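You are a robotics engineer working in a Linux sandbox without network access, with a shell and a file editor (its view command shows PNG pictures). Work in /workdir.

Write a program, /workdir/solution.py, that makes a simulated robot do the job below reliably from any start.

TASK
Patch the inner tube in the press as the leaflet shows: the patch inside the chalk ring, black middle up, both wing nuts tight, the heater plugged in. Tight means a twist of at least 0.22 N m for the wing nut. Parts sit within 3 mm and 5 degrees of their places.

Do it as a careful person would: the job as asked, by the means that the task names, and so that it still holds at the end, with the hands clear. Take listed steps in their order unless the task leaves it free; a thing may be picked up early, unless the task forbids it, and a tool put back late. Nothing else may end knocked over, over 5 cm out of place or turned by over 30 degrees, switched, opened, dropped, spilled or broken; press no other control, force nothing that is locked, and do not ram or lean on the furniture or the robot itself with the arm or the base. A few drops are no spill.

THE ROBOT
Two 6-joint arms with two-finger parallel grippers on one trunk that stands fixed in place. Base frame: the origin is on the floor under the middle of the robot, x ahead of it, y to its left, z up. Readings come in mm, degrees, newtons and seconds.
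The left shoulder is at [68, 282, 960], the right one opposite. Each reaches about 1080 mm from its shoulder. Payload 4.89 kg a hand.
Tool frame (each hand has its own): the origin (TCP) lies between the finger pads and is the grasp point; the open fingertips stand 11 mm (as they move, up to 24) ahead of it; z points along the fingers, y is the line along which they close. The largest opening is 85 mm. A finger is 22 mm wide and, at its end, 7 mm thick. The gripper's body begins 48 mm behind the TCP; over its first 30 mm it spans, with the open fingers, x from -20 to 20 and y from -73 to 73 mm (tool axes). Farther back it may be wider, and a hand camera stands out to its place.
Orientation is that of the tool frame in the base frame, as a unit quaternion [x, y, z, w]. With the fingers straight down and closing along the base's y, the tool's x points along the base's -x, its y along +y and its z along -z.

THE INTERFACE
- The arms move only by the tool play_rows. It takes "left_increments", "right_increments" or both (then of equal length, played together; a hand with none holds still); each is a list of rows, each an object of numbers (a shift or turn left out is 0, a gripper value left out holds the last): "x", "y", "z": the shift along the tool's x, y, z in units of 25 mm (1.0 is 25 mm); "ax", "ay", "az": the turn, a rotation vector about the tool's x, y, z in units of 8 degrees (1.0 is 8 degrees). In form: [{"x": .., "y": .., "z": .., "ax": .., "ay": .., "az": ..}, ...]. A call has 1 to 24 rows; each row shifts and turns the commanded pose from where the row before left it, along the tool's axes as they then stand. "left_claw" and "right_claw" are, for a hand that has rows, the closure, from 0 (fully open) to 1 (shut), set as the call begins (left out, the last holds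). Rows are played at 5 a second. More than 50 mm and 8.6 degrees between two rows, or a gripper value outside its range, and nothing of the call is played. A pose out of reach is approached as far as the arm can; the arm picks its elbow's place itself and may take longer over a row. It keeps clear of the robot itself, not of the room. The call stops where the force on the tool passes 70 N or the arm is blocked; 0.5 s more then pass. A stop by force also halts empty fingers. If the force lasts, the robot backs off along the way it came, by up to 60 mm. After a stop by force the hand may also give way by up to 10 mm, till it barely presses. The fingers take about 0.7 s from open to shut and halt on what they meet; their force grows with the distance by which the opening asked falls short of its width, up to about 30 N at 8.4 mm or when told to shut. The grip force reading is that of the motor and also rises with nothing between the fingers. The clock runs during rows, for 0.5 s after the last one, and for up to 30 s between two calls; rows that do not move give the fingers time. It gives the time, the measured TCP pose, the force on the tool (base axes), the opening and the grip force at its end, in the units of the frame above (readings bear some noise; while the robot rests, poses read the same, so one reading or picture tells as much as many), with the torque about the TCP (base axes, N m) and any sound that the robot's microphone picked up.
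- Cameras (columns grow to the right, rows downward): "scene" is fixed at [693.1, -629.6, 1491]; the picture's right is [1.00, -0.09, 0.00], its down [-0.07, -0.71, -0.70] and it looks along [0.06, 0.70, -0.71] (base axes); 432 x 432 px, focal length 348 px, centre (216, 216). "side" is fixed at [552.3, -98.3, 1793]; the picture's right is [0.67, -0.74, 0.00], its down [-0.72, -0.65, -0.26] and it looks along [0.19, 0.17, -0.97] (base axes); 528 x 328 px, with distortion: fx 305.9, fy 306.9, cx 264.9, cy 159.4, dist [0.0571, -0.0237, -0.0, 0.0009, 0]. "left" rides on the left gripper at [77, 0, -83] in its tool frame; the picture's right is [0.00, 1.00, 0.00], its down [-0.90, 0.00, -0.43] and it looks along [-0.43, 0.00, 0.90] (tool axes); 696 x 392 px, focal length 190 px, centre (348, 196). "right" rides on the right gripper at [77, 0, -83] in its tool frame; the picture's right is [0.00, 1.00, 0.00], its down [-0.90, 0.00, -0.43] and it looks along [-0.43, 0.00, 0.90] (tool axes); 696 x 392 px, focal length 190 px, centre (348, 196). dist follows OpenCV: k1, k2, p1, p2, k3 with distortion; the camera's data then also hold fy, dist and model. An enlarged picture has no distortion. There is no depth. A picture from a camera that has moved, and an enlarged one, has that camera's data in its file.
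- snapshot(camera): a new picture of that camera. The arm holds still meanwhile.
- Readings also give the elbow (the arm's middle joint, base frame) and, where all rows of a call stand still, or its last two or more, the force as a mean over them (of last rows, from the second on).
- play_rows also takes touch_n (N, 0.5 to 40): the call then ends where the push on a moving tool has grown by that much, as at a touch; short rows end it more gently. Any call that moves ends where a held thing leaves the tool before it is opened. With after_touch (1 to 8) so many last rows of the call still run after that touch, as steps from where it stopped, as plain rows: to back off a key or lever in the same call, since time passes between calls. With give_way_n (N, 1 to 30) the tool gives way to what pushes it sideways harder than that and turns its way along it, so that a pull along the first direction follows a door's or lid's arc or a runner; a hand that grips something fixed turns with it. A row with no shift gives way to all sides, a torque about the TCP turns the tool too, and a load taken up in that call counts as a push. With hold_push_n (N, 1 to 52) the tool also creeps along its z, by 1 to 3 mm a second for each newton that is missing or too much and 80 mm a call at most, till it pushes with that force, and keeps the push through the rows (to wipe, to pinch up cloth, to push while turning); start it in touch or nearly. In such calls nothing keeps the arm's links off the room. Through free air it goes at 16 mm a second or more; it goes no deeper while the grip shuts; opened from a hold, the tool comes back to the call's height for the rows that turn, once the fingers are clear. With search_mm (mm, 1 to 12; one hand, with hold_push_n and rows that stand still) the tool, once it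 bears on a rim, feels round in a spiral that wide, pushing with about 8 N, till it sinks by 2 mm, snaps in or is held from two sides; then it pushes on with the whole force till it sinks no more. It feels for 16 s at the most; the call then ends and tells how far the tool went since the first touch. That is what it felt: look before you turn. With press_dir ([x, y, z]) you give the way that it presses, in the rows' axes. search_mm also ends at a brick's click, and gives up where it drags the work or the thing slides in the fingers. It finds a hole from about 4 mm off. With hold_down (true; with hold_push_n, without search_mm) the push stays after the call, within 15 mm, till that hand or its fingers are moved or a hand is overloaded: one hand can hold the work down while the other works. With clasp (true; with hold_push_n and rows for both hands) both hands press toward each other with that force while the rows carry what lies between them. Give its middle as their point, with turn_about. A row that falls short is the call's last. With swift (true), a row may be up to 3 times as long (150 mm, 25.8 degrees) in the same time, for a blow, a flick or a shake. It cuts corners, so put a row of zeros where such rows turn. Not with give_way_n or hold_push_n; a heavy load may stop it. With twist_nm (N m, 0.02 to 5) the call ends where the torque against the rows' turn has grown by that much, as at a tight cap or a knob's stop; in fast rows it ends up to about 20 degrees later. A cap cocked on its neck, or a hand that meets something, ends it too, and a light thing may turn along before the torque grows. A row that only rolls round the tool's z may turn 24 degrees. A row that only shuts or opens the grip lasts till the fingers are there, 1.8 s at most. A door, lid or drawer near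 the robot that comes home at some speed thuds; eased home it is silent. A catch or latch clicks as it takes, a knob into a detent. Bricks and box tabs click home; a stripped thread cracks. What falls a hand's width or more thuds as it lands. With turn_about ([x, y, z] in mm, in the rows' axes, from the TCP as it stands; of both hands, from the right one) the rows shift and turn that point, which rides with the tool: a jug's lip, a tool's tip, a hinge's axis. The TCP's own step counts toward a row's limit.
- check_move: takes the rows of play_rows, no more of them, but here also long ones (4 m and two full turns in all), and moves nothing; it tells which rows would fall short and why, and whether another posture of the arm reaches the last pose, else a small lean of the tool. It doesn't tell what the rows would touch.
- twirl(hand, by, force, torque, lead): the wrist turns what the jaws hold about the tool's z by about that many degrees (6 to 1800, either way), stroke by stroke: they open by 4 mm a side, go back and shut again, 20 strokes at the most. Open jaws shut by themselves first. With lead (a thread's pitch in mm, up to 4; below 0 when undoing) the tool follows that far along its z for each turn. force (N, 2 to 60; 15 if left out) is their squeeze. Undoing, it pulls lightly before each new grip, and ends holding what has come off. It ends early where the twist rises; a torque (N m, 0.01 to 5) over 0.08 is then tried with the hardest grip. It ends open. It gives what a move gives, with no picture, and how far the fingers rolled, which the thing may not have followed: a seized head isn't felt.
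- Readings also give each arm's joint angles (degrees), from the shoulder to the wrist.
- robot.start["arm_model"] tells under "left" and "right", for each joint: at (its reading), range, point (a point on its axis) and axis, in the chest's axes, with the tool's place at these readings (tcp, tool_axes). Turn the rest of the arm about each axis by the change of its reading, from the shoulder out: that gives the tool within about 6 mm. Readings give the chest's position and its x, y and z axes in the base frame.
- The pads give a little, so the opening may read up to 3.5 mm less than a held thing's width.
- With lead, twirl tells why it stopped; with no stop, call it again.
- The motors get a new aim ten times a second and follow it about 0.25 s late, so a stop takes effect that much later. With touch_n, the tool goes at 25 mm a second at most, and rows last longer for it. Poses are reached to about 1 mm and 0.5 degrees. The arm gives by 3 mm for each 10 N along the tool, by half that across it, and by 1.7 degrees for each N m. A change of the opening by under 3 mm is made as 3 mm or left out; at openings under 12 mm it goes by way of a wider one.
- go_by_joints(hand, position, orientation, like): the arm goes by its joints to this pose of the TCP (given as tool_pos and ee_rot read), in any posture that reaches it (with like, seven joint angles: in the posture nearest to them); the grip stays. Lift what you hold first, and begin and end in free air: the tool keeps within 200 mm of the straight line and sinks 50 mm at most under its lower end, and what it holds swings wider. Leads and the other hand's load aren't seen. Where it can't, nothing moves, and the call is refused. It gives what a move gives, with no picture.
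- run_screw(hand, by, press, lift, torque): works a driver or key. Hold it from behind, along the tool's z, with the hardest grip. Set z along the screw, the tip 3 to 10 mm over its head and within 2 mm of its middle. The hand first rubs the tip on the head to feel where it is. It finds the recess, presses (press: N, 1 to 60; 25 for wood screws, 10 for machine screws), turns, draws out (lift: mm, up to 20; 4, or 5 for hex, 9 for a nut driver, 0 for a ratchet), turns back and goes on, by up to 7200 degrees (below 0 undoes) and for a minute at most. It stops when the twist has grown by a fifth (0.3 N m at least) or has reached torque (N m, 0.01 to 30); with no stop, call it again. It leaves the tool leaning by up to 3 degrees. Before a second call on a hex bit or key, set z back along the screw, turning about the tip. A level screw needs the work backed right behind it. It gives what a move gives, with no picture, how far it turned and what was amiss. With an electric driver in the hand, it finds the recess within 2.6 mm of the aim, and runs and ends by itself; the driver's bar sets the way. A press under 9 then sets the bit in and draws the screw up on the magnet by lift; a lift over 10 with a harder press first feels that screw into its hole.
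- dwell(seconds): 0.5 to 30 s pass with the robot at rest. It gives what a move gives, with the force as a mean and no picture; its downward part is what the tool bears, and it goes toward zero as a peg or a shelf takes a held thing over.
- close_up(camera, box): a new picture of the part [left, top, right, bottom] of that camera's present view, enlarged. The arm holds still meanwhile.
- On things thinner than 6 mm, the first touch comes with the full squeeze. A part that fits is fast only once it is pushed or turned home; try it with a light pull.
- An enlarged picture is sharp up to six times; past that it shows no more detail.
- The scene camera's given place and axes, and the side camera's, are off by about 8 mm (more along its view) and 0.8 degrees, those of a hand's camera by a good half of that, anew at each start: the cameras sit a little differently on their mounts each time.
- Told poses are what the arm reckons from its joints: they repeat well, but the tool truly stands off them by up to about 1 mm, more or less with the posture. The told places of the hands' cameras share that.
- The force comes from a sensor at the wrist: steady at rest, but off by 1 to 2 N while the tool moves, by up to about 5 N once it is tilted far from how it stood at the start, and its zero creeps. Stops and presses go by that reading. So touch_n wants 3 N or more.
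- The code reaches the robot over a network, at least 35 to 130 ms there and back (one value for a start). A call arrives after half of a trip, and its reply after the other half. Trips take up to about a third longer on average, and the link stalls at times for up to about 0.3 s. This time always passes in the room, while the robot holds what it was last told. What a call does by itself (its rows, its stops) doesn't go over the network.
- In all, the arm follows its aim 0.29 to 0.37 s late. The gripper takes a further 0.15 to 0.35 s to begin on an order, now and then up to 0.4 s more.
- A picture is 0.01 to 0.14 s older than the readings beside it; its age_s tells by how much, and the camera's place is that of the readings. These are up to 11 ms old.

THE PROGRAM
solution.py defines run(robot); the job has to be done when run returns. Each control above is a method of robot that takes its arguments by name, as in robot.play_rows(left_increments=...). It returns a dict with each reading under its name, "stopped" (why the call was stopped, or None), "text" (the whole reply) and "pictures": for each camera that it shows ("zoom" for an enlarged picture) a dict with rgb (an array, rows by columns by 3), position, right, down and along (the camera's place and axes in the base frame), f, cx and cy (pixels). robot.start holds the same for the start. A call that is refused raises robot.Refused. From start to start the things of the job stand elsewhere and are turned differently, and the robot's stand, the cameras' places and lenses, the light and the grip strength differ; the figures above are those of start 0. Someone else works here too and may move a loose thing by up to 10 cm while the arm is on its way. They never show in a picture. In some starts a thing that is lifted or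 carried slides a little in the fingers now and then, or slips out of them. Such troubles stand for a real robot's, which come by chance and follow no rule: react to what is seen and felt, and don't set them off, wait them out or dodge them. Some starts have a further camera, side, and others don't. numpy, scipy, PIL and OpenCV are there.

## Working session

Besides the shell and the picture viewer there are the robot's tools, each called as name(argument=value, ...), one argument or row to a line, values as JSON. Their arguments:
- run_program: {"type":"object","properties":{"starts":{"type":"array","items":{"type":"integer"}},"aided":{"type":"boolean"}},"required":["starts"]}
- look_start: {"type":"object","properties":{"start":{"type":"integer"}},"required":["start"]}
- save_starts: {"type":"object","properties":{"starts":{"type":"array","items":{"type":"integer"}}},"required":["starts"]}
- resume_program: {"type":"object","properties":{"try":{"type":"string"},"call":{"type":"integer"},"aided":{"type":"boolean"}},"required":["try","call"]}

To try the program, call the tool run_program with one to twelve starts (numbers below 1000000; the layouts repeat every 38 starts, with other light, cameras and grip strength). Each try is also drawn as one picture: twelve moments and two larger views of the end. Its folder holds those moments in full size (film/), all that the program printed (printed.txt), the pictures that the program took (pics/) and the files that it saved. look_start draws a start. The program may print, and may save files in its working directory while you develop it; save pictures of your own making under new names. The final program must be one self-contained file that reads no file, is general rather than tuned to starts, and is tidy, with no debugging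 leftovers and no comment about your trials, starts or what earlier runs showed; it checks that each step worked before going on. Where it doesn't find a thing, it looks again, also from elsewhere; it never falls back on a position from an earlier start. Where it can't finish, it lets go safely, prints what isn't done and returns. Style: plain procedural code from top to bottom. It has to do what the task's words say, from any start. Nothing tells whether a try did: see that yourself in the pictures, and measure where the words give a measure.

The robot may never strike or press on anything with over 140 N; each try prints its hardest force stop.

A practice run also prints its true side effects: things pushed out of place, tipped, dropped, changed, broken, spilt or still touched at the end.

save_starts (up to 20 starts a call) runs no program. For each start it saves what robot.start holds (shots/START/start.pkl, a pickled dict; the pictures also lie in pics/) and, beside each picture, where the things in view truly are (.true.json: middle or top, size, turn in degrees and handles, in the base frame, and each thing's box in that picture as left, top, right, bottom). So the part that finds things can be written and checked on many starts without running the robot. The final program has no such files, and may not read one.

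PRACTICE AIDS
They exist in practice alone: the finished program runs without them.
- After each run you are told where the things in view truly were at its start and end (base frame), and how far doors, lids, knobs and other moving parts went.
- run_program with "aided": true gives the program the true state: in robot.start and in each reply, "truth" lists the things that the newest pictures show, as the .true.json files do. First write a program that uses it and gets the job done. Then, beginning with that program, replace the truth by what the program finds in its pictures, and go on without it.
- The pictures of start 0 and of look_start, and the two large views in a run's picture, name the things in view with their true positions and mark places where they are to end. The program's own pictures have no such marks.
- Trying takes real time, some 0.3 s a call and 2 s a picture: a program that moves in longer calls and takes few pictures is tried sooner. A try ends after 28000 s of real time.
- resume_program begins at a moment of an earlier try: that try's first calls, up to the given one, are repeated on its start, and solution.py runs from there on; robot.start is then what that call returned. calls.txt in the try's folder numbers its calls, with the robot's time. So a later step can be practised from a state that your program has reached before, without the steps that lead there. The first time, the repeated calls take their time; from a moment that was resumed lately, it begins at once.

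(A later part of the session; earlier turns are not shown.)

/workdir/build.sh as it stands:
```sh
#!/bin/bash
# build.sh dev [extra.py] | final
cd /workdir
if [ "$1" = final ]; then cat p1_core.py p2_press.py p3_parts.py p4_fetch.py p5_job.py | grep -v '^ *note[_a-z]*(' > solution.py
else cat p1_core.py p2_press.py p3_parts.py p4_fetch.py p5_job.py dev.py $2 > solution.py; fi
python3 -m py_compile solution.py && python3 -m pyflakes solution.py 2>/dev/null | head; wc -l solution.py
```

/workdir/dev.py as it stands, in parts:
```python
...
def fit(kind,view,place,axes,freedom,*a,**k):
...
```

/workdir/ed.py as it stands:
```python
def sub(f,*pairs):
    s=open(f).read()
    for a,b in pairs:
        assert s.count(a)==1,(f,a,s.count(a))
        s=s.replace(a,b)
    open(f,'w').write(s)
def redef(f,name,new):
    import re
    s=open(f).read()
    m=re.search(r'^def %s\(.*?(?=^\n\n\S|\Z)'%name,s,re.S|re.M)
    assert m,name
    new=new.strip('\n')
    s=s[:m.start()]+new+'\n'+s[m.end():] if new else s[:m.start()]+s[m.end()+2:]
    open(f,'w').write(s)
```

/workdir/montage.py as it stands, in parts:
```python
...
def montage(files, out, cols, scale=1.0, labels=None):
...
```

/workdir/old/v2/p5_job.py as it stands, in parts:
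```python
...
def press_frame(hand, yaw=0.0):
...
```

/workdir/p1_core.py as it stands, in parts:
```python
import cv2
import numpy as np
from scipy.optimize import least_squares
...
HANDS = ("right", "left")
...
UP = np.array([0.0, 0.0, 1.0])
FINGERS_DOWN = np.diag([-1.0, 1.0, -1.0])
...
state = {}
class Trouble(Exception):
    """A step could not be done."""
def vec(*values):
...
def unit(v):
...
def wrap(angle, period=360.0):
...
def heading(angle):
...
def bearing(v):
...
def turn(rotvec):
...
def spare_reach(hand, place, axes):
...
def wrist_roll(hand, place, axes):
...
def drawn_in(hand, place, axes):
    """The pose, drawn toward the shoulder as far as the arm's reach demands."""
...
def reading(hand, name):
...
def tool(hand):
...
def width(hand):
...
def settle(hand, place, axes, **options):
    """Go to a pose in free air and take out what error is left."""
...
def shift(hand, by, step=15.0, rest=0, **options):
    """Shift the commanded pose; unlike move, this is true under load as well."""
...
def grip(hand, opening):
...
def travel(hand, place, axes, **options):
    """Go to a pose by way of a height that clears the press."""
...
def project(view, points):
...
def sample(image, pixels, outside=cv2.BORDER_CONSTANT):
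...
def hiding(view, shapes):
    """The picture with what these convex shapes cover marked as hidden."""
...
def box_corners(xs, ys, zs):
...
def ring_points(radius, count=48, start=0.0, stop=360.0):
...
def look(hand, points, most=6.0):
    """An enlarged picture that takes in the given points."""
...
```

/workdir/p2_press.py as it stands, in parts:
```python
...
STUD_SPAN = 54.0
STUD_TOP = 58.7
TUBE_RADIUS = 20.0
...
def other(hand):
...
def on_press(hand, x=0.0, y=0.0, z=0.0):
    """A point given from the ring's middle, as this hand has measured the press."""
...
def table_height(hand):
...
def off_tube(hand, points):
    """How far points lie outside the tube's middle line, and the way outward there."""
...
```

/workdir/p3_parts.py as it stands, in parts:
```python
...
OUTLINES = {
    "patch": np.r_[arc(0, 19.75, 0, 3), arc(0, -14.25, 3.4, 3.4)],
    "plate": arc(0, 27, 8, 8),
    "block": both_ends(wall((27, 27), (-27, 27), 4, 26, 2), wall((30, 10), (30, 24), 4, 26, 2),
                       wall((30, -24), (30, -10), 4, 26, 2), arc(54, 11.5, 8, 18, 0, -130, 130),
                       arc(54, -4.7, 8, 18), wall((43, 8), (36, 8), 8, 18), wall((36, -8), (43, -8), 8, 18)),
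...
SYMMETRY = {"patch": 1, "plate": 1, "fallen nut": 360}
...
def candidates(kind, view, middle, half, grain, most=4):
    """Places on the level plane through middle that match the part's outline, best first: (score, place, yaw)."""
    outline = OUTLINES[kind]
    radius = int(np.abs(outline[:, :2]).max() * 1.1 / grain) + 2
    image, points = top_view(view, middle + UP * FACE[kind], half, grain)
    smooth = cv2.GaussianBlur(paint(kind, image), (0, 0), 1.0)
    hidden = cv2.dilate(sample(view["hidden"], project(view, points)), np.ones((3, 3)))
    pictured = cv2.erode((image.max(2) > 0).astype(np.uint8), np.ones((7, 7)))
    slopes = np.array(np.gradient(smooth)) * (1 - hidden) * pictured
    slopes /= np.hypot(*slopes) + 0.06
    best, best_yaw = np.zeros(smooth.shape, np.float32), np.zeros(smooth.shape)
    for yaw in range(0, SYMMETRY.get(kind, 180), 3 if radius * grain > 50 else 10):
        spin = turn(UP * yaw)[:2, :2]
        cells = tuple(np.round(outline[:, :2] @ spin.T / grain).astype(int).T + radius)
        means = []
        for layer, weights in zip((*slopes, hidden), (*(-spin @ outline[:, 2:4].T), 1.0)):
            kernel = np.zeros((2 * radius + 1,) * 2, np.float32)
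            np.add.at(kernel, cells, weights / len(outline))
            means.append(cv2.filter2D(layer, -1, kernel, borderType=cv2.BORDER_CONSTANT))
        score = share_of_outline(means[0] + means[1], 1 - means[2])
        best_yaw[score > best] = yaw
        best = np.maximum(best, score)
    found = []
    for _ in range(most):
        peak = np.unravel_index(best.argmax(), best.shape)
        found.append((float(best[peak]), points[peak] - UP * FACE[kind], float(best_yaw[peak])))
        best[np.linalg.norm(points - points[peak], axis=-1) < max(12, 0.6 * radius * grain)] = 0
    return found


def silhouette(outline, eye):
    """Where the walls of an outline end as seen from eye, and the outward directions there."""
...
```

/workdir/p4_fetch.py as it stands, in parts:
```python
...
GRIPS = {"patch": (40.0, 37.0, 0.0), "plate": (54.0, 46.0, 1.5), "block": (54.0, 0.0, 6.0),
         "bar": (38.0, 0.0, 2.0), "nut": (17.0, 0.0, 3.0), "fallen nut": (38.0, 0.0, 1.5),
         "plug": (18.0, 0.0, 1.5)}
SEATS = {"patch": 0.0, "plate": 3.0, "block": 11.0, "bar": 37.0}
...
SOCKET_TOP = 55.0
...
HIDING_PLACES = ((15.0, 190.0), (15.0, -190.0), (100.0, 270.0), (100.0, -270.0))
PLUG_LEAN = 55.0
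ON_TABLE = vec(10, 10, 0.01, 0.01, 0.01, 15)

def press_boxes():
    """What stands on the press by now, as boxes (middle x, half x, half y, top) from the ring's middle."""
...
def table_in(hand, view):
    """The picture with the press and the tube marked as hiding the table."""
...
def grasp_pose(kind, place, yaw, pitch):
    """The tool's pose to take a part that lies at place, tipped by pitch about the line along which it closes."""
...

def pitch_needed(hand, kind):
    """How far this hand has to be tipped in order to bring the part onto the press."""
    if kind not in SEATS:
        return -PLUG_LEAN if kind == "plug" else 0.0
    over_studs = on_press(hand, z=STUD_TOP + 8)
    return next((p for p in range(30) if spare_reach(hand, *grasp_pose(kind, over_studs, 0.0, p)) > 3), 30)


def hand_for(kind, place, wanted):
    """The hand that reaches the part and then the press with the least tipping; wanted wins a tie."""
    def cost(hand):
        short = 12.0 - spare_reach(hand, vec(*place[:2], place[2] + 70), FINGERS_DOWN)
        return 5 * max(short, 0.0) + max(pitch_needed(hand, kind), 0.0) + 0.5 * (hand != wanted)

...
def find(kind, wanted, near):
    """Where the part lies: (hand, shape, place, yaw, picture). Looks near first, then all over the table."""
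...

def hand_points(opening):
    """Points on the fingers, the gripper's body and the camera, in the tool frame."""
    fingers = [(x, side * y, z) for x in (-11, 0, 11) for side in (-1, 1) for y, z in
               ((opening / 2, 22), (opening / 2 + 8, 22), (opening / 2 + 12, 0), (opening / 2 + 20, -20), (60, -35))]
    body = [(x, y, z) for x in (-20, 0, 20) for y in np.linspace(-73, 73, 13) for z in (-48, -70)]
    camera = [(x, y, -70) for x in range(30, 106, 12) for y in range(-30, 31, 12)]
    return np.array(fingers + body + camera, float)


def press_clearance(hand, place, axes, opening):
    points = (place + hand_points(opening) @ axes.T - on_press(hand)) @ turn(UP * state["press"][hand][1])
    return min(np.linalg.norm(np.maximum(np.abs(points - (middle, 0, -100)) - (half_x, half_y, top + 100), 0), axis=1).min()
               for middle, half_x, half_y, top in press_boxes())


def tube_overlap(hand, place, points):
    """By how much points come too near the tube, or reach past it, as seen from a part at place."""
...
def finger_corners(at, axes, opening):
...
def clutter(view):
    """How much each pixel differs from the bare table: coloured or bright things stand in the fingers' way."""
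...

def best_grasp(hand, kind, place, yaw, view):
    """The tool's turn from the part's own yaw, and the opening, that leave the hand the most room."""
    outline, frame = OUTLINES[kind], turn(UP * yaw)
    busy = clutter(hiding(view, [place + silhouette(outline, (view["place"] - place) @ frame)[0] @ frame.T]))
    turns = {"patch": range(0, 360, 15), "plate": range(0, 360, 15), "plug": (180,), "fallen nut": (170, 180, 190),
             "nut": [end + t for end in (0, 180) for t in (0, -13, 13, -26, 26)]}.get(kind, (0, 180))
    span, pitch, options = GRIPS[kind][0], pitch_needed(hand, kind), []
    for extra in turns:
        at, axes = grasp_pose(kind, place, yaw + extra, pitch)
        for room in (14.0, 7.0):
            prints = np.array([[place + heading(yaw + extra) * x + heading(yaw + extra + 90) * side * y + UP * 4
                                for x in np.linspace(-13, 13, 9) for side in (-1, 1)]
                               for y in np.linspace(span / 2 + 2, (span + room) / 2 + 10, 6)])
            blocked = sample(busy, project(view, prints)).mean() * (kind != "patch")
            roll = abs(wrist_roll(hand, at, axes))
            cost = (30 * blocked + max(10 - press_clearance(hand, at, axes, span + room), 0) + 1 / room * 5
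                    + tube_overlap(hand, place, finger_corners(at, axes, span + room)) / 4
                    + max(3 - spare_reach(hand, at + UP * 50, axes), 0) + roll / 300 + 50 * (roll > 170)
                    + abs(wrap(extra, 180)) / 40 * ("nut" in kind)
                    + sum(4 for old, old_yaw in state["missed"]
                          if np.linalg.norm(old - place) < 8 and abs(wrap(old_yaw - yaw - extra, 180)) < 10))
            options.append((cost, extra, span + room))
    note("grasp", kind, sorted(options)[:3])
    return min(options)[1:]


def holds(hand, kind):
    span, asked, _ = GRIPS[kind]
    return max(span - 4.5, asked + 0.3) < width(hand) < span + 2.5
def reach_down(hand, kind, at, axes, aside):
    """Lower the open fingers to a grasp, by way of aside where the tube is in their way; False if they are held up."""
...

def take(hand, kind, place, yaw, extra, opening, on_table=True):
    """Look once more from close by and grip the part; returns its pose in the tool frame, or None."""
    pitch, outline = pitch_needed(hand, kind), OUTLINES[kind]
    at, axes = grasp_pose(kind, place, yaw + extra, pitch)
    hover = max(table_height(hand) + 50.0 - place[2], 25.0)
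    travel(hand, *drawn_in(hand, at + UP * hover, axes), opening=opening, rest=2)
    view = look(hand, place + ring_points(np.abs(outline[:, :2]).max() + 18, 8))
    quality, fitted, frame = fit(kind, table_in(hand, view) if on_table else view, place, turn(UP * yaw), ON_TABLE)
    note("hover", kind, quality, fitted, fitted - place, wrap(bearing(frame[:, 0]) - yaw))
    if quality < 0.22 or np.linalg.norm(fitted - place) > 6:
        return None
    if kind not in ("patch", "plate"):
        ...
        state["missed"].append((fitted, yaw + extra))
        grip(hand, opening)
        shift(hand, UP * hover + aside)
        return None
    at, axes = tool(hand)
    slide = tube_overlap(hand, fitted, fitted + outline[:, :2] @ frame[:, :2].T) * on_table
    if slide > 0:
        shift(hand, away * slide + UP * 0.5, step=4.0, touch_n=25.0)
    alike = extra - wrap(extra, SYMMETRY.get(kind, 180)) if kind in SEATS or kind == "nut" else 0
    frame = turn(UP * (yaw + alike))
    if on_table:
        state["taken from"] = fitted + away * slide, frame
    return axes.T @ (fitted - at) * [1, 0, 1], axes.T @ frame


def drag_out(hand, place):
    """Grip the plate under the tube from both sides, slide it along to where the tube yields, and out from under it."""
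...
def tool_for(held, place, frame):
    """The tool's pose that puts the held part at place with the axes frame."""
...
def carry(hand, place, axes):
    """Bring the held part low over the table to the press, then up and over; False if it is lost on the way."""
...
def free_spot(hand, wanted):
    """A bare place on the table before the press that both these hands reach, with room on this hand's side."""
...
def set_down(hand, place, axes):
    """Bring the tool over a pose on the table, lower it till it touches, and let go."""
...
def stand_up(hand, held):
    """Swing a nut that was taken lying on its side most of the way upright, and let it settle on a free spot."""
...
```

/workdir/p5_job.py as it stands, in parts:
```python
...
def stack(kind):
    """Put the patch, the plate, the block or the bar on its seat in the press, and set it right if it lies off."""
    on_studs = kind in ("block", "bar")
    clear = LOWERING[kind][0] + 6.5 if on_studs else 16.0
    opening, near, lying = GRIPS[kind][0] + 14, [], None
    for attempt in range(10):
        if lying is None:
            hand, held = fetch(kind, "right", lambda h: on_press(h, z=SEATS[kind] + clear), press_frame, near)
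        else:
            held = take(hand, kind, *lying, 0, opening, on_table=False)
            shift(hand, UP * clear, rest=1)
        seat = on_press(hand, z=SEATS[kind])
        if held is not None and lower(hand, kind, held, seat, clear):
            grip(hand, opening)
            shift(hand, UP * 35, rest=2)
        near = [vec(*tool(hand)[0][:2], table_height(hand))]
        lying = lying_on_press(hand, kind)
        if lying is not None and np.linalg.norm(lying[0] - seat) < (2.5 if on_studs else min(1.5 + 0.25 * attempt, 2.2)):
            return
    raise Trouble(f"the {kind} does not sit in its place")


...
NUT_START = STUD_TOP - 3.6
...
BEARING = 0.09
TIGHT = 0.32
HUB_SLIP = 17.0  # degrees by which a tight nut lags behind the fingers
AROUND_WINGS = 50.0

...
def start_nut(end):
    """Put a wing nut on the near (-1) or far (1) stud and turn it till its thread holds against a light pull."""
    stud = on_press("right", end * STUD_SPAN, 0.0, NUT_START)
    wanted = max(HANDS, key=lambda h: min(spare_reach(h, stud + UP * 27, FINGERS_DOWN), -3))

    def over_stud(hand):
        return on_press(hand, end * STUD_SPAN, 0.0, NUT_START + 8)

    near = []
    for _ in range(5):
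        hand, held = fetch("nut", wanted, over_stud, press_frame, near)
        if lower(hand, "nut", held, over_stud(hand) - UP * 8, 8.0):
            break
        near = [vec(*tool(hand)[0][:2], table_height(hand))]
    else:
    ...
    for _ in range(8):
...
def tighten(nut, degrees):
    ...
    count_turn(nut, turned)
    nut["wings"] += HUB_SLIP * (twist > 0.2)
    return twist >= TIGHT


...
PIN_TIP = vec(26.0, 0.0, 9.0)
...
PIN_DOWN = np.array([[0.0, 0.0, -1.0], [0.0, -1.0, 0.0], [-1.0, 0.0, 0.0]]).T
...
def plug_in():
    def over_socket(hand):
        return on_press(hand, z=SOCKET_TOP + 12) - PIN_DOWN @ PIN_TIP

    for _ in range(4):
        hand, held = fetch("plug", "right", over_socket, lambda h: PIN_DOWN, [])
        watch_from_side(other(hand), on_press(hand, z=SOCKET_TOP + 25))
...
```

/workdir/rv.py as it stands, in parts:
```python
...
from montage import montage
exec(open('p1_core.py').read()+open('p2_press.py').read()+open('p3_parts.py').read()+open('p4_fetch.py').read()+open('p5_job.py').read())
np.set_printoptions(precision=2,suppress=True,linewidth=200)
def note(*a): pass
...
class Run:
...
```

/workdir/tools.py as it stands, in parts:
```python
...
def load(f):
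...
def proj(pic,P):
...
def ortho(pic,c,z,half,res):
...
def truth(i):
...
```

```bash
cd /workdir && cat > _e.py <<'E'
from ed import *
sub('p4_fetch.py',
('''PLUG_LEAN = 55.0
''','''# the turns of the hand from the part's own yaw with which it can be gripped
TURNS = {"patch": range(0, 360, 15), "plate": range(0, 360, 15), "block": (0, 180), "bar": (0, 180),
         "nut": [end + t for end in (0, 180) for t in (0, -15, 15, -30, 30, -45, 45)],
         "fallen nut": (170, 180, 190), "plug": range(156, 205, 8)}
WING_PLAY = 33.0  # degrees that a nut can turn between the pads till its wings meet them
'''))
redef('p4_fetch.py','pitch_needed','''
def pitch_needed(hand, kind):
    """How far this hand has to be tipped in order to bring the part over its goal on the press."""
    over_studs = on_press(hand, state["goal"][0], 0.0, STUD_TOP + 8)
    return next((p for p in range(30) if spare_reach(hand, *grasp_pose(kind, over_studs, 0.0, p)) > 3), 30)
''')
sub('p4_fetch.py',('+ max(pitch_needed(hand, kind), 0.0) + 0.5','+ pitch_needed(hand, kind) + 0.5'))
redef('p4_fetch.py','hand_points','''
def clearance(hand, at, axes, opening):
    """The room between the hand and the press, and between the gripper's body and the tube."""
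    fingers = [box_corners((-11, 0, 11), (-y, y), (z,)) for y, z in
               ((opening / 2, 22), (opening / 2 + 8, 22), (opening / 2 + 12, 0), (opening / 2 + 20, -12), (45, -20), (55, -25), (62, -35))]
    body = np.r_[box_corners(range(-20, 21, 10), np.linspace(-73, 73, 19), (-48, -70)),
                 box_corners(range(-38, 106, 11), range(-33, 34, 11), (-78,))] @ axes.T + at
    points = (np.r_[np.concatenate(fingers) @ axes.T + at, body] - on_press(hand)) @ press_frame(hand)
    to_press = min(np.linalg.norm(np.maximum(np.abs(points - (middle, 0, -100)) - (half_x, half_y, top + 100), 0), axis=1).min()
                   for middle, half_x, half_y, top in press_boxes())
    over_tube = np.maximum(body[:, 2] - table_height(hand) - TUBE_RADIUS, 0)
    return min(to_press, np.hypot(off_tube(hand, body)[0], over_tube).min() - TUBE_RADIUS)
''')
redef('p4_fetch.py','press_clearance','')
redef('p4_fetch.py','best_grasp','''
def best_grasp(hand, kind, place, yaw, view):
    """The tool's turn from the part's own yaw, its pitch and the opening that leave the hand the most room."""
    outline, frame = OUTLINES[kind], turn(UP * yaw)
    busy = clutter(hiding(view, [place + silhouette(outline, (view["place"] - place) @ frame)[0] @ frame.T]))
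    pitches = {"plug": (-55, -45), "fallen nut": (0, -15, 15)}.get(kind, (pitch_needed(hand, kind), -15, 15, -28, 28))
    options = []
    for extra in TURNS[kind]:
        between = outline[:, :2] @ turn(UP * extra)[:2, :2]
        span = max(2 * np.abs(between[np.abs(between[:, 0]) < 14, 1]).max(), GRIPS[kind][0])
        missed = sum(np.linalg.norm(old - place) < 8 and abs(wrap(old_yaw - yaw - extra, 180)) < 7 for old, old_yaw in state["missed"])
        askew = abs(wrap(extra, 180)) * (kind not in ("patch", "plate"))
        for opening in (span + 14, span + 7):
            prints = place + box_corners(np.linspace(-13, 13, 9), np.outer((-1, 1), np.linspace(span / 2 + 2, opening / 2 + 10, 6)).ravel(),
                                         (4,)) @ turn(UP * (yaw + extra)).T
            blocked = sample(busy, project(view, prints[None])).mean() * (kind != "patch")
            for pitch in pitches:
                at, axes = grasp_pose(kind, place, yaw + extra, pitch)
                roll = abs(wrist_roll(hand, at, axes))
                cost = (30 * blocked + 5 / (opening - span) + 4 * missed + (askew / 30) ** 2 + abs(pitch - pitches[0]) / 7
                        + max(12 - clearance(hand, at, axes, opening), 0) ** 2 / 5
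                        + tube_overlap(hand, place, finger_corners(at, axes, opening)) / 4
                        + 2 * max(3 - min(spare_reach(hand, at + UP * rise, axes) for rise in (0, 50)), 0)
                        + roll / 300 + 50 * (roll > 170))
                options.append((cost, extra, pitch, opening))
    note("grasp", kind, sorted(options)[:3])
    return min(options)[1:]
''')
sub('p4_fetch.py',
('def take(hand, kind, place, yaw, extra, opening, on_table=True):','def take(hand, kind, place, yaw, extra, pitch, opening, on_table=True):'),
('''    pitch, outline = pitch_needed(hand, kind), OUTLINES[kind]
''','''    outline = OUTLINES[kind]
'''),
('''    alike = extra - wrap(extra, SYMMETRY.get(kind, 180)) if kind in SEATS or kind == "nut" else 0
    frame = turn(UP * (yaw + alike))
''','''    askew = np.clip(wrap(extra, 180), -WING_PLAY, WING_PLAY) if kind == "nut" else 180 * (kind not in SEATS)
    frame = turn(UP * (yaw + extra - askew))
'''))
redef('p4_fetch.py','fetch','''
def fetch(kind, wanted, goal, near, frame=np.eye(3)):
    """Find the part, take it and bring it to a goal given from the ring's middle: (hand, the part's pose in the tool frame).

    A part that could only be taken awkwardly, or by the wrong hand, is first moved to a free spot.
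    """
    state["goal"] = goal
    for _ in range(12):
        hand, shape, place, yaw, view = find(kind, wanted, near)
        if kind == "plate" and abs(off_tube(hand, place)[0]) < 16:
            near = [drag_out(hand, place)]
            continue
        extra, pitch, opening = best_grasp(hand, shape, place, yaw, view)
        held = take(hand, shape, place, yaw, extra, pitch, opening)
        if held is None:
            near = [place]
        elif shape == "fallen nut":
            near = [stand_up(hand, held)]
        elif hand != wanted and kind == "nut" or kind != "plug" and not pitch_needed(hand, kind) <= pitch <= 15:
            near = [free_spot(hand, other(hand))]
            set_down(hand, *tool_for(held, near[0], state["taken from"][1]))
        elif carry(hand, *tool_for(held, on_press(hand, *goal), press_frame(hand) @ frame)) and holds(hand, kind):
            return hand, held
        else:
            near = [vec(*tool(hand)[0][:2], place[2])]
    raise Trouble(f"the {kind} could not be picked up")
''')
sub('p5_job.py',
('hand, held = fetch(kind, "right", lambda h: on_press(h, z=SEATS[kind] + clear), press_frame, near)','hand, held = fetch(kind, "right", UP * (SEATS[kind] + clear), near)'),
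('held = take(hand, kind, *lying, 0, opening, on_table=False)','held = take(hand, kind, *lying, 0, pitch_needed(hand, kind), opening, on_table=False)'),
('''    stud = on_press("right", end * STUD_SPAN, 0.0, NUT_START)
    wanted = max(HANDS, key=lambda h: min(spare_reach(h, stud + UP * 27, FINGERS_DOWN), -3))

    def over_stud(hand):
        return on_press(hand, end * STUD_SPAN, 0.0, NUT_START + 8)

    near = []
''','''    stud, near = vec(end * STUD_SPAN, 0.0, NUT_START), []
    wanted = max(HANDS, key=lambda h: min(spare_reach(h, on_press(h, *stud) + UP * 27, FINGERS_DOWN), -3))
'''),
('fetch("nut", wanted, over_stud, press_frame, near)','fetch("nut", wanted, stud + UP * 8, near)'),
('over_stud(hand) - UP * 8, 8.0)','on_press(hand, *stud), 8.0)'),
('''    def over_socket(hand):
        return on_press(hand, z=SOCKET_TOP + 12) - PIN_DOWN @ PIN_TIP

''',''),
('fetch("plug", "right", over_socket, lambda h: PIN_DOWN, [])','fetch("plug", "right", UP * (SOCKET_TOP + 12) - PIN_DOWN @ PIN_TIP, [], PIN_DOWN)'),
('TIGHT = 0.32','TIGHT = 0.3'),
('''HUB_SLIP = 17.0  # degrees by which a tight nut lags behind the fingers
''',''),
('HUB_SLIP * (twist > 0.2)','WING_PLAY / 2 * (twist > 0.2)'))
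E
python3 _e.py && ./build.sh dev && cat > t_grasp.py <<'E'
from rv import *
from tools import truth
import time
R=Run('034_0'); state.update(pickle.load(open(R.d+'/state_end.pkl','rb'))); v=R.view(R.meta[-1]['n']); v['rgb'][:]=1
RING={4:(640,35),18:(890,-165)}
import io,contextlib
with contextlib.redirect_stdout(io.StringIO()):
    g={}; exec(open('t_lay.py').read(),g)
rings=g['rings']; rings[18]=vec(890,-165)
import rv
last=[]
rv.note=lambda *a:last.append(a)
for i in range(38):
    T=truth(i); ring=vec(*rings[i],780); s=''
    state.update(ring=ring,press={h:(ring,0.0) for h in HANDS},missed=[],nuts=[])
    for kind,name,done in (('patch','rubber patch',[]),('plate','mould plate',[]),('block','heater block',[]),('bar','clamp bar',['block']),('nut','wing nut',['block']),('plug','heater plug',['block'])):
        for t in [t for t in T if name in t['name']]:
            state.update(done=done,goal=vec(0,0,0)); p=vec(*t['centre'][:2],760 if kind=='patch' else 740); y=t['yaw']+90*(kind in('block','bar'))
            h=hand_for(kind,p,'right'); t0=time.time(); best_grasp(h,kind,p,y,v); c,e,pi,o=last[-1][2][0]
            if c>2.2: s+=' | %s %s (%d,%d) c%.1f e%d p%d o%d'%(kind,h[0],*(p-ring)[:2],c,e,pi,o)
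    if s: print(i,s)
print(time.time()-t0)
E
python3 t_grasp.py
```

```text
1379 solution.py
1  | plate r (21,200) c11.7 e210 p0 o68
2  | nut r (-106,-53) c2.8 e135 p0 o42
3  | plate l (15,173) c11.1 e75 p10 o68 | bar r (-27,-227) c3.3 e0 p0 o45 | nut r (-93,31) c4.8 e-45 p15 o42 | plug r (98,-131) c3.0 e196 p-45 o37
4  | plate l (55,252) c9.6 e330 p0 o68 | nut r (-78,8) c29.4 e0 p0 o31 | nut r (-135,5) c2.9 e225 p0 o42
9  | plate r (-102,-13) c2.5 e30 p15 o68
12  | bar r (9,-228) c12.0 e0 p0 o45
14  | bar r (24,-273) c6.6 e180 p0 o45
16  | plate r (9,-164) c11.3 e45 p0 o68 | nut r (-127,-3) c2.8 e45 p0 o42 | plug r (96,-151) c7.0 e204 p-45 o39
17  | bar r (137,-329) c7.1 e180 p15 o45
18  | plate l (21,238) c5.4 e285 p30 o68 | bar r (62,-304) c6.0 e0 p0 o45
22  | plug r (96,-113) c2.3 e196 p-45 o37
23  | bar r (-6,-202) c11.1 e180 p0 o45
25  | nut r (-115,6) c4.6 e210 p-15 o32
29  | bar r (56,-294) c5.4 e0 p0 o45
33  | plug r (100,-139) c5.1 e188 p-45 o34
35  | bar r (13,-231) c12.0 e180 p0 o45
37  | bar r (-20,-245) c3.5 e180 p0 o45 | nut r (-88,-33) c2.6 e0 p15 o31
0.04069805145263672
```

```bash
cd /workdir && python3 - <<'E'
from tools import *
exec(open('p1_core.py').read())
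ims=[];lab=[]
for i in (12,23,35,14,29,37,3,16,17,18):
    t=[t for t in truth(i) if 'clamp bar' in t['name']][0]; c=np.array(t['centre'])
    best=None
    for cam in ('right','side','scene'):
        try: p=load(f'shots/{i}/pics/000_{cam}.png')
        except Exception: continue
        px=proj(p,c); H,W=p['rgb'].shape[:2]
        if (px>25).all() and (px<(W-25,H-25)).all(): break
    im,X,Y=ortho(p,c,750,110,0.9); ims.append(im); lab.append('%d %s z%d t%s'%(i,cam,c[2],t.get('tilt')))
montage(ims,'m1.png',5,1.0,lab)
E
```

```text
(no output)
```

View /workdir/m1.png

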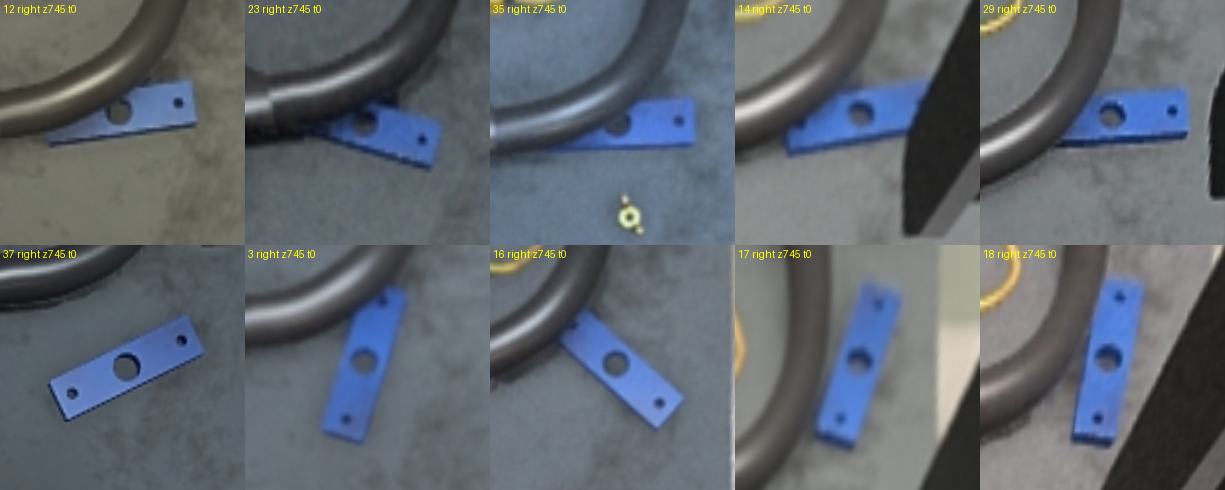

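```bash
cd /workdir && cat > _e.py <<'E'
from ed import *
redef('p4_fetch.py','best_grasp','''
def best_grasp(hand, kind, place, yaw, view):
    """The grasp that leaves the hand the most room: (turn from the part's yaw, pitch, opening, shift along the part)."""
    outline, frame = OUTLINES[kind], turn(UP * yaw)
    busy = clutter(hiding(view, [place + silhouette(outline, (view["place"] - place) @ frame)[0] @ frame.T]))
    pitches = {"plug": (-55, -45), "fallen nut": (0, -15, 15)}.get(kind, (pitch_needed(hand, kind), -15, 15, -28, 28))
    options = []
    for extra, along, room in product(TURNS[kind], (0, -58, 58) if kind == "bar" else (0,), (14, 7)):
        between = outline[:, :2] @ turn(UP * extra)[:2, :2]
        span = max(2 * np.abs(between[np.abs(between[:, 0]) < 14, 1]).max(), GRIPS[kind][0])
        point, opening = place + heading(yaw) * along, span + room
        beside = np.linspace(span / 2 + 2, opening / 2 + 10, 6)
        prints = point + box_corners(np.linspace(-13, 13, 9), np.r_[-beside, beside], (4,)) @ turn(UP * (yaw + extra)).T
        blocked = sample(busy, project(view, prints[None])).mean() * (kind != "patch")
        missed = sum(np.linalg.norm(old - point) < 8 and abs(wrap(old_yaw - yaw - extra, 180)) < 7 for old, old_yaw in state["missed"])
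        askew = abs(wrap(extra, 180)) * (kind not in ("patch", "plate"))
        for pitch in pitches:
            at, axes = grasp_pose(kind, point, yaw + extra, pitch)
            roll = abs(wrist_roll(hand, at, axes))
            cost = (30 * blocked + 5 / room + 4 * missed + (askew / 30) ** 2 + abs(pitch - pitches[0]) / 7 + abs(along) / 20
                    + max(12 - clearance(hand, at, axes, opening), 0) ** 2 / 5
                    + tube_overlap(hand, place, finger_corners(at, axes, opening)) / 4
                    + 2 * max(3 - min(spare_reach(hand, at + UP * rise, axes) for rise in (0, 50)), 0)
                    + roll / 300 + 50 * (roll > 170))
            options.append((cost, extra, pitch, opening, along))
    note("grasp", kind, sorted(options)[:3])
    return min(options)[1:]
''')
redef('p4_fetch.py','take','''
def take(hand, kind, place, yaw, extra, pitch, opening, along=0, on_table=True):
    """Look once more from close by, grip the part and slide it clear of the tube; its pose in the tool frame, or None."""
    outline = OUTLINES[kind]
    at, axes = grasp_pose(kind, place, yaw + extra, pitch)
    hover = max(table_height(hand) + 50.0 - place[2], 25.0)
    travel(hand, *drawn_in(hand, at + UP * hover, axes), opening=opening, rest=2)
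    view = look(hand, place + ring_points(np.abs(outline[:, :2]).max() + 18, 8))
    quality, fitted, frame = fit(kind, table_in(hand, view) if on_table else view, place, turn(UP * yaw), ON_TABLE)
    note("hover", kind, quality, fitted, fitted - place, wrap(bearing(frame[:, 0]) - yaw))
    if quality < 0.22 or np.linalg.norm(fitted - place) > 6:
        return None
    if kind not in ("patch", "plate"):
        yaw = bearing(frame[:, 0])
    off_middle = heading(yaw) * along
    at, axes = grasp_pose(kind, fitted + off_middle, yaw + extra, pitch)
    off, outward = off_tube(hand, fitted)
    away = np.sign(off) * outward
    aside = away * tube_overlap(hand, fitted, finger_corners(at, axes, opening)) * on_table
    settle(hand, *drawn_in(hand, at + aside + UP * hover, axes))
    gripped = reach_down(hand, kind, at, axes, aside) and grip(hand, GRIPS[kind][1]) and holds(hand, kind)
    note("gripped", kind, width(hand), reading(hand, "gripper_force"), tool(hand)[0] - at, reading(hand, "wrist_force"))
    if not gripped:
        state["missed"].append((fitted + off_middle, yaw + extra))
        grip(hand, opening)
        shift(hand, UP * hover + aside)
        return None
    at, axes = tool(hand)
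    askew = np.clip(wrap(extra, 180), -WING_PLAY, WING_PLAY) if kind == "nut" else 180 * (kind not in SEATS)
    if on_table:
        points = np.r_[fitted + outline[:, :2] @ frame[:, :2].T, finger_corners(at - off_middle, axes, opening)]
        way = unit(away + off_middle / 60.0)
        slide = way * next((d for d in range(0, 100, 3) if tube_overlap(hand, fitted, points + way * d) < 3), 100)
        if slide.any():
            shift(hand, slide + UP * 0.5, step=5.0, touch_n=25.0)
            note("slid", slide, tool(hand)[0] - at, width(hand), reading(hand, "wrist_force"))
        state["taken from"] = fitted + slide, turn(UP * (yaw + extra - askew))
    return axes.T @ (fitted - at) * [1, 0, 1], axes.T @ turn(UP * (yaw + extra - askew))
''')
sub('p4_fetch.py',
('''        extra, pitch, opening = best_grasp(hand, shape, place, yaw, view)
        held = take(hand, shape, place, yaw, extra, pitch, opening)
        if held is None:
            near = [place]
''','''        extra, pitch, opening, along = best_grasp(hand, shape, place, yaw, view)
        held = take(hand, shape, place, yaw, extra, pitch, opening, along)
        if held is None:
            near = [place]
        elif along:
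            grip(hand, opening + 7)
            shift(hand, UP * 50)
            near = [state["taken from"][0]]
'''))
sub('p1_core.py',('import cv2\n','from itertools import product\n\nimport cv2\n'))
E
python3 _e.py && ./build.sh dev && sed -i 's/c,e,pi,o=last/c,e,pi,o,al=last/; s/p%d o%d/p%d o%d a%d/; s/c,e,pi,o)/c,e,pi,o,al)/' t_grasp.py && python3 t_grasp.py | grep bar
```

```text
1388 solution.py
3  | plate l (15,173) c11.1 e75 p10 o68 a0 | bar r (-27,-227) c3.3 e0 p0 o45 a0 | nut r (-93,31) c4.8 e-45 p15 o42 a0 | plug r (98,-131) c3.0 e196 p-45 o37 a0
12  | bar r (9,-228) c5.9 e0 p0 o45 a58
14  | bar r (24,-273) c3.5 e180 p0 o52 a-58
17  | bar r (137,-329) c5.8 e180 p15 o45 a-58
18  | plate l (21,238) c5.4 e285 p30 o68 a0 | bar r (62,-304) c3.3 e0 p0 o52 a-58
23  | bar r (-6,-202) c3.5 e180 p0 o52 a58
29  | bar r (56,-294) c3.5 e0 p0 o52 a58
35  | bar r (13,-231) c4.4 e180 p0 o45 a-58
37  | bar r (-20,-245) c3.4 e180 p0 o52 a-58 | nut r (-88,-33) c2.6 e0 p15 o31 a0
```

run_program(
  starts=[3,4,12,16,17,18,23,25,35,37],
  aided=true,
)

```text
start 3: the program ran to its end; ended at 991 s after 614 calls; force stops 0; side effects: none; picture: runs/035_start3/film.png
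truly, at the start (base frame, mm): rubber patch middle [722.0, 3.0, 761.0], turned -110.0 degrees; round mould plate middle [855.0, 58.0, 744.0], turned -97.0 degrees; heater block middle [796.0, 197.0, 762.0], turned 88.0 degrees; clamp bar middle [813.0, -342.0, 745.0], turned -108.0 degrees; wing nut middle [685.0, -134.0, 750.0], turned 133.0 degrees; wing nut middle [747.0, -84.0, 750.0], turned 46.0 degrees; heater plug middle [938.0, -246.0, 749.0], turned 84.0 degrees; blue lead middle [729.0, 411.0, 743.0]; patch rest middle [722.0, 3.0, 750.0], turned -110.0 degrees; blue plug middle [826.0, 388.0, 746.0], turned -90.0 degrees; blue plug middle [826.0, 434.0, 746.0], turned -90.0 degrees; orange lead middle [729.0, 509.0, 743.0]
truly, at the end (base frame, mm): rubber patch middle [841.0, -115.0, 781.0], turned -125.0 degrees; round mould plate middle [842.0, -115.0, 787.0], turned -65.0 degrees; heater block middle [841.0, -115.0, 813.0], turned 90.0 degrees; clamp bar middle [840.0, -115.0, 822.0], turned -90.0 degrees; wing nut middle [894.0, -115.0, 837.0], turned 161.0 degrees; wing nut middle [786.0, -115.0, 837.0], turned -26.0 degrees; heater plug middle [841.0, -115.0, 848.0], turned 0.0 degrees; blue lead middle [729.0, 411.0, 743.0]; orange lead middle [729.0, 509.0, 743.0]

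start 4: the program ran to its end; ended at 775 s after 475 calls; force stops 0; side effects: none; picture: runs/035_start4/film.png
truly, at the start (base frame, mm): rubber patch middle [540.0, 226.0, 761.0], turned -110.0 degrees; round mould plate middle [695.0, 287.0, 744.0], turned -24.0 degrees; heater block middle [658.0, 412.0, 762.0], turned 66.0 degrees; clamp bar middle [577.0, -214.0, 745.0], turned 62.0 degrees; wing nut middle [562.0, 43.0, 750.0], turned 95.0 degrees; wing nut middle [505.0, 40.0, 750.0], turned 95.0 degrees; heater plug middle [777.0, -107.0, 749.0], turned 85.0 degrees; patch rest middle [540.0, 226.0, 750.0], turned -110.0 degrees; blue plug middle [676.0, 538.0, 746.0], turned -90.0 degrees
truly, at the end (base frame, mm): rubber patch middle [690.0, 36.0, 781.0], turned -168.0 degrees; round mould plate middle [691.0, 35.0, 787.0], turned 12.0 degrees; heater block middle [690.0, 34.0, 813.0], turned 90.0 degrees; clamp bar middle [690.0, 35.0, 822.0], turned 90.0 degrees; wing nut middle [636.0, 35.0, 837.0], turned 169.0 degrees; wing nut middle [744.0, 35.0, 837.0], turned -23.0 degrees; heater plug middle [690.0, 34.0, 848.0], turned 0.0 degrees; blue lead middle [579.0, 561.0, 743.0]; patch rest middle [540.0, 226.0, 750.0], turned -110.0 degrees; orange lead middle [579.0, 659.0, 743.0]

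start 12: the program ran to its end; ended at 772 s after 464 calls; force stops 0; side effects: none; picture: runs/035_start12/film.png
truly, at the start (base frame, mm): rubber patch middle [587.0, 41.0, 761.0], turned -109.0 degrees; round mould plate middle [584.0, -68.0, 744.0], turned -41.0 degrees; heater block middle [674.0, 148.0, 762.0], turned 173.0 degrees; clamp bar middle [749.0, -343.0, 745.0], turned -172.0 degrees; wing nut middle [606.0, -224.0, 750.0], turned 152.0 degrees; wing nut middle [611.0, -287.0, 750.0], turned -64.0 degrees; heater plug middle [863.0, -219.0, 749.0], turned 89.0 degrees; blue plug middle [726.0, 388.0, 746.0], turned -90.0 degrees; blue lead middle [629.0, 411.0, 743.0]; patch rest middle [587.0, 41.0, 750.0], turned -109.0 degrees; blue plug middle [726.0, 434.0, 746.0], turned -90.0 degrees; orange plug middle [726.0, 486.0, 746.0], turned -90.0 degrees; orange lead middle [629.0, 509.0, 743.0]; orange plug middle [726.0, 532.0, 746.0], turned -90.0 degrees
truly, at the end (base frame, mm): rubber patch middle [740.0, -115.0, 781.0], turned -141.0 degrees; round mould plate middle [740.0, -115.0, 787.0], turned -68.0 degrees; heater block middle [739.0, -115.0, 813.0], turned 90.0 degrees; clamp bar middle [740.0, -116.0, 822.0], turned -90.0 degrees; wing nut middle [686.0, -115.0, 837.0], turned 169.0 degrees; wing nut middle [794.0, -115.0, 837.0], turned -23.0 degrees; heater plug middle [739.0, -115.0, 848.0], turned -1.0 degrees; blue lead middle [629.0, 411.0, 743.0]; orange lead middle [629.0, 509.0, 743.0]; blue plug middle [726.0, 434.0, 746.0], turned -90.0 degrees; orange plug middle [726.0, 486.0, 746.0], turned -90.0 degrees; blue plug middle [726.0, 388.0, 746.0], turned -90.0 degrees

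start 16: the program ran to its end; ended at 870 s after 520 calls; force stops 0; side effects: none; picture: runs/035_start16/film.png
truly, at the start (base frame, mm): rubber patch middle [584.0, 5.0, 761.0], turned -85.0 degrees; round mould plate middle [749.0, -279.0, 744.0], turned -30.0 degrees; heater block middle [630.0, 168.0, 762.0], turned -179.0 degrees; clamp bar middle [747.0, -410.0, 745.0], turned 138.0 degrees; wing nut middle [613.0, -118.0, 750.0], turned -83.0 degrees; wing nut middle [612.0, -357.0, 750.0], turned 147.0 degrees; heater plug middle [836.0, -266.0, 749.0], turned 92.0 degrees; patch rest middle [584.0, 5.0, 750.0], turned -85.0 degrees; heater lead middle [924.0, -256.0, 744.0]
truly, at the end (base frame, mm): rubber patch middle [740.0, -116.0, 781.0], turned -113.0 degrees; round mould plate middle [740.0, -115.0, 787.0], turned -57.0 degrees; heater block middle [740.0, -115.0, 813.0], turned 90.0 degrees; clamp bar middle [740.0, -115.0, 822.0], turned 90.0 degrees; wing nut middle [686.0, -115.0, 837.0], turned -14.0 degrees; wing nut middle [794.0, -115.0, 837.0], turned 158.0 degrees; heater plug middle [739.0, -115.0, 848.0], turned 0.0 degrees; blue lead middle [629.0, 411.0, 743.0]; orange lead middle [629.0, 509.0, 743.0]; blue plug middle [726.0, 434.0, 746.0], turned -90.0 degrees; orange plug middle [726.0, 486.0, 746.0], turned -90.0 degrees; blue plug middle [726.0, 388.0, 746.0], turned -90.0 degrees; orange plug middle [726.0, 532.0, 746.0], turned -90.0 degrees; purple plug middle [726.0, 584.0, 746.0], turned -90.0 degrees

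start 17: the program ran to its end; ended at 257 s after 147 calls; force stops 0; side effects: none; picture: runs/035_start17/film.png
truly, at the start (base frame, mm): rubber patch middle [666.0, 31.0, 761.0], turned -100.0 degrees; round mould plate middle [695.0, 260.0, 744.0], turned 18.0 degrees; heater block middle [816.0, 305.0, 762.0], turned -81.0 degrees; clamp bar middle [977.0, -344.0, 745.0], turned 72.0 degrees; wing nut middle [811.0, -357.0, 750.0], turned -45.0 degrees; wing nut middle [675.0, -197.0, 750.0], turned -76.0 degrees; heater plug middle [961.0, -153.0, 749.0], turned 83.0 degrees; patch rest middle [666.0, 31.0, 750.0], turned -100.0 degrees
truly, at the end (base frame, mm): rubber patch middle [841.0, -14.0, 781.0], turned -130.0 degrees; round mould plate middle [840.0, -25.0, 787.0], turned 24.0 degrees; heater block middle [816.0, 305.0, 762.0], turned -81.0 degrees; clamp bar middle [977.0, -344.0, 745.0], turned 72.0 degrees; wing nut middle [811.0, -357.0, 750.0], turned -45.0 degrees; wing nut middle [675.0, -197.0, 750.0], turned -76.0 degrees; heater plug middle [961.0, -153.0, 749.0], turned 83.0 degrees; blue lead middle [729.0, 511.0, 743.0]; orange lead middle [729.0, 609.0, 743.0]
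Stopped because the plate was not found. Not done: plate, block, bar, wing nuts, plug

start 18: the program ran to its end; ended at 828 s after 486 calls; force stops 0; side effects: none; picture: runs/035_start18/film.png
truly, at the start (base frame, mm): rubber patch middle [785.0, -13.0, 761.0], turned -111.0 degrees; round mould plate middle [911.0, 73.0, 744.0], turned 43.0 degrees; heater block middle [808.0, 182.0, 762.0], turned -93.0 degrees; clamp bar middle [952.0, -469.0, 745.0], turned -101.0 degrees; wing nut middle [748.0, -307.0, 750.0], turned 177.0 degrees; wing nut middle [745.0, -181.0, 750.0], turned -97.0 degrees; heater plug middle [1005.0, -309.0, 749.0], turned 87.0 degrees
truly, at the end (base frame, mm): rubber patch middle [891.0, -166.0, 781.0], turned -144.0 degrees; round mould plate middle [891.0, -165.0, 787.0], turned 18.0 degrees; heater block middle [890.0, -165.0, 813.0], turned -90.0 degrees; clamp bar middle [890.0, -165.0, 822.0], turned -90.0 degrees; wing nut middle [836.0, -165.0, 837.0], turned 160.0 degrees; wing nut middle [944.0, -165.0, 837.0], turned 162.0 degrees; heater plug middle [890.0, -166.0, 848.0], turned 0.0 degrees

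start 23: the program ran to its end; ended at 834 s after 486 calls; force stops 0; side effects: tp plug is still touched; picture: runs/035_start23/film.png
truly, at the start (base frame, mm): rubber patch middle [663.0, 135.0, 761.0], turned -94.0 degrees; round mould plate middle [629.0, 0.0, 744.0], turned -140.0 degrees; heater block middle [701.0, 261.0, 762.0], turned 169.0 degrees; clamp bar middle [784.0, -217.0, 745.0], turned 164.0 degrees; wing nut middle [621.0, -141.0, 750.0], turned 29.0 degrees; wing nut middle [651.0, -75.0, 750.0], turned -19.0 degrees; heater plug middle [945.0, -96.0, 749.0], turned 81.0 degrees; patch rest middle [663.0, 135.0, 750.0], turned -94.0 degrees; blue lead middle [679.0, 511.0, 743.0]
truly, at the end (base frame, mm): rubber patch middle [791.0, -15.0, 781.0], turned -126.0 degrees; round mould plate middle [791.0, -15.0, 787.0], turned -168.0 degrees; heater block middle [789.0, -15.0, 813.0], turned 90.0 degrees; clamp bar middle [790.0, -15.0, 822.0], turned 90.0 degrees; wing nut middle [844.0, -15.0, 837.0], turned -20.0 degrees; wing nut middle [736.0, -15.0, 837.0], turned -15.0 degrees; heater plug middle [945.0, -95.0, 749.0], turned 63.0 degrees; heater lead middle [994.0, -135.0, 744.0]; punctured inner tube middle [1002.0, -16.0, 760.0]; leaflet middle [1143.0, -23.0, 1033.0], turned -91.0 degrees; patch rest middle [663.0, 135.0, 750.0], turned -94.0 degrees; blue lead middle [679.0, 511.0, 743.0]; orange lead middle [679.0, 609.0, 743.0]
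solution.py:26: RuntimeWarning: invalid value encountered in divide
  return v / np.linalg.norm(v)
CRASH , line 846, in take
    shift(hand, slide + UP * 0.5, step=5.0, touch_n=25.0)
    ~~~~~^^^^^^^^^^^^^^^^^^^^^^^^^^^^^^^^^^^^^^^^^^^^^^^^
  File "solution.py", line 174, in shift
    count = int(np.clip(np.ceil(np.linalg.norm(by) / step), 1, 24 - rest))
ValueError: cannot convert float NaN to integer

start 25: the program ran to its end; ended at 749 s after 452 calls; force stops 0; side effects: none; picture: runs/035_start25/film.png
truly, at the start (base frame, mm): rubber patch middle [565.0, 199.0, 761.0], turned -87.0 degrees; round mould plate middle [693.0, 258.0, 744.0], turned 62.0 degrees; heater block middle [667.0, 432.0, 762.0], turned -91.0 degrees; clamp bar middle [606.0, -113.0, 745.0], turned -7.0 degrees; wing nut middle [625.0, 41.0, 750.0], turned -90.0 degrees; wing nut middle [612.0, -273.0, 750.0], turned -16.0 degrees; heater plug middle [862.0, -117.0, 749.0], turned 93.0 degrees; patch rest middle [565.0, 199.0, 750.0], turned -87.0 degrees; blue lead middle [629.0, 561.0, 743.0]; blue plug middle [726.0, 538.0, 746.0], turned -90.0 degrees
truly, at the end (base frame, mm): rubber patch middle [740.0, 35.0, 781.0], turned -122.0 degrees; round mould plate middle [741.0, 35.0, 787.0], turned 70.0 degrees; heater block middle [741.0, 35.0, 813.0], turned -90.0 degrees; clamp bar middle [740.0, 35.0, 822.0], turned -90.0 degrees; wing nut middle [686.0, 35.0, 837.0], turned 165.0 degrees; wing nut middle [794.0, 35.0, 837.0], turned -25.0 degrees; heater plug middle [740.0, 34.0, 848.0], turned 0.0 degrees; blue lead middle [629.0, 561.0, 743.0]; orange lead middle [629.0, 659.0, 743.0]; blue plug middle [726.0, 538.0, 746.0], turned -90.0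 degrees; patch rest middle [565.0, 199.0, 750.0], turned -87.0 degrees; blue plug middle [726.0, 584.0, 746.0], turned -90.0 degrees

start 35: the program ran to its end; ended at 779 s after 455 calls; force stops 0; side effects: none; picture: runs/035_start35/film.png
truly, at the start (base frame, mm): rubber patch middle [607.0, 60.0, 761.0], turned -58.0 degrees; round mould plate middle [706.0, 140.0, 744.0], turned -99.0 degrees; heater block middle [608.0, 237.0, 762.0], turned -93.0 degrees; clamp bar middle [753.0, -346.0, 745.0], turned 2.0 degrees; wing nut middle [571.0, -25.0, 750.0], turned 80.0 degrees; wing nut middle [670.0, -357.0, 750.0], turned -155.0 degrees; heater plug middle [866.0, -230.0, 749.0], turned 87.0 degrees; patch rest middle [607.0, 60.0, 750.0], turned -58.0 degrees; blue lead middle [629.0, 411.0, 743.0]; blue plug middle [726.0, 388.0, 746.0], turned -90.0 degrees; blue plug middle [726.0, 434.0, 746.0], turned -90.0 degrees; orange lead middle [629.0, 509.0, 743.0]
truly, at the end (base frame, mm): rubber patch middle [741.0, -115.0, 781.0], turned -104.0 degrees; round mould plate middle [740.0, -115.0, 787.0], turned -112.0 degrees; heater block middle [739.0, -115.0, 813.0], turned -90.0 degrees; clamp bar middle [741.0, -116.0, 822.0], turned 90.0 degrees; wing nut middle [794.0, -115.0, 837.0], turned -27.0 degrees; wing nut middle [686.0, -115.0, 837.0], turned 167.0 degrees; heater plug middle [739.0, -115.0, 848.0], turned -1.0 degrees; blue lead middle [629.0, 411.0, 743.0]; orange lead middle [629.0, 509.0, 743.0]; blue plug middle [726.0, 434.0, 746.0], turned -90.0 degrees; orange plug middle [726.0, 486.0, 746.0], turned -90.0 degrees; blue plug middle [726.0, 388.0, 746.0], turned -90.0 degrees; orange plug middle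 [726.0, 532.0, 746.0], turned -90.0 degrees; purple plug middle [726.0, 584.0, 746.0], turned -90.0 degrees

start 37: the program ran to its end; ended at 744 s after 451 calls; force stops 0; side effects: none; picture: runs/035_start37/film.png
truly, at the start (base frame, mm): rubber patch middle [764.0, 75.0, 761.0], turned -77.0 degrees; round mould plate middle [685.0, -91.0, 744.0], turned -76.0 degrees; heater block middle [700.0, 202.0, 762.0], turned 9.0 degrees; clamp bar middle [770.0, -410.0, 745.0], turned 26.0 degrees; wing nut middle [702.0, -198.0, 750.0], turned 40.0 degrees; wing nut middle [668.0, -256.0, 750.0], turned -104.0 degrees; heater plug middle [954.0, -279.0, 749.0], turned 87.0 degrees; patch rest middle [764.0, 75.0, 750.0], turned -77.0 degrees
truly, at the end (base frame, mm): rubber patch middle [840.0, -165.0, 781.0], turned -106.0 degrees; round mould plate middle [840.0, -165.0, 787.0], turned -89.0 degrees; heater block middle [840.0, -165.0, 813.0], turned -90.0 degrees; clamp bar middle [840.0, -165.0, 822.0], turned 90.0 degrees; wing nut middle [894.0, -165.0, 837.0], turned -22.0 degrees; wing nut middle [786.0, -165.0, 837.0], turned 161.0 degrees; heater plug middle [840.0, -165.0, 848.0], turned 0.0 degrees; orange lead middle [729.0, 459.0, 743.0]; blue lead middle [729.0, 361.0, 743.0]
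```

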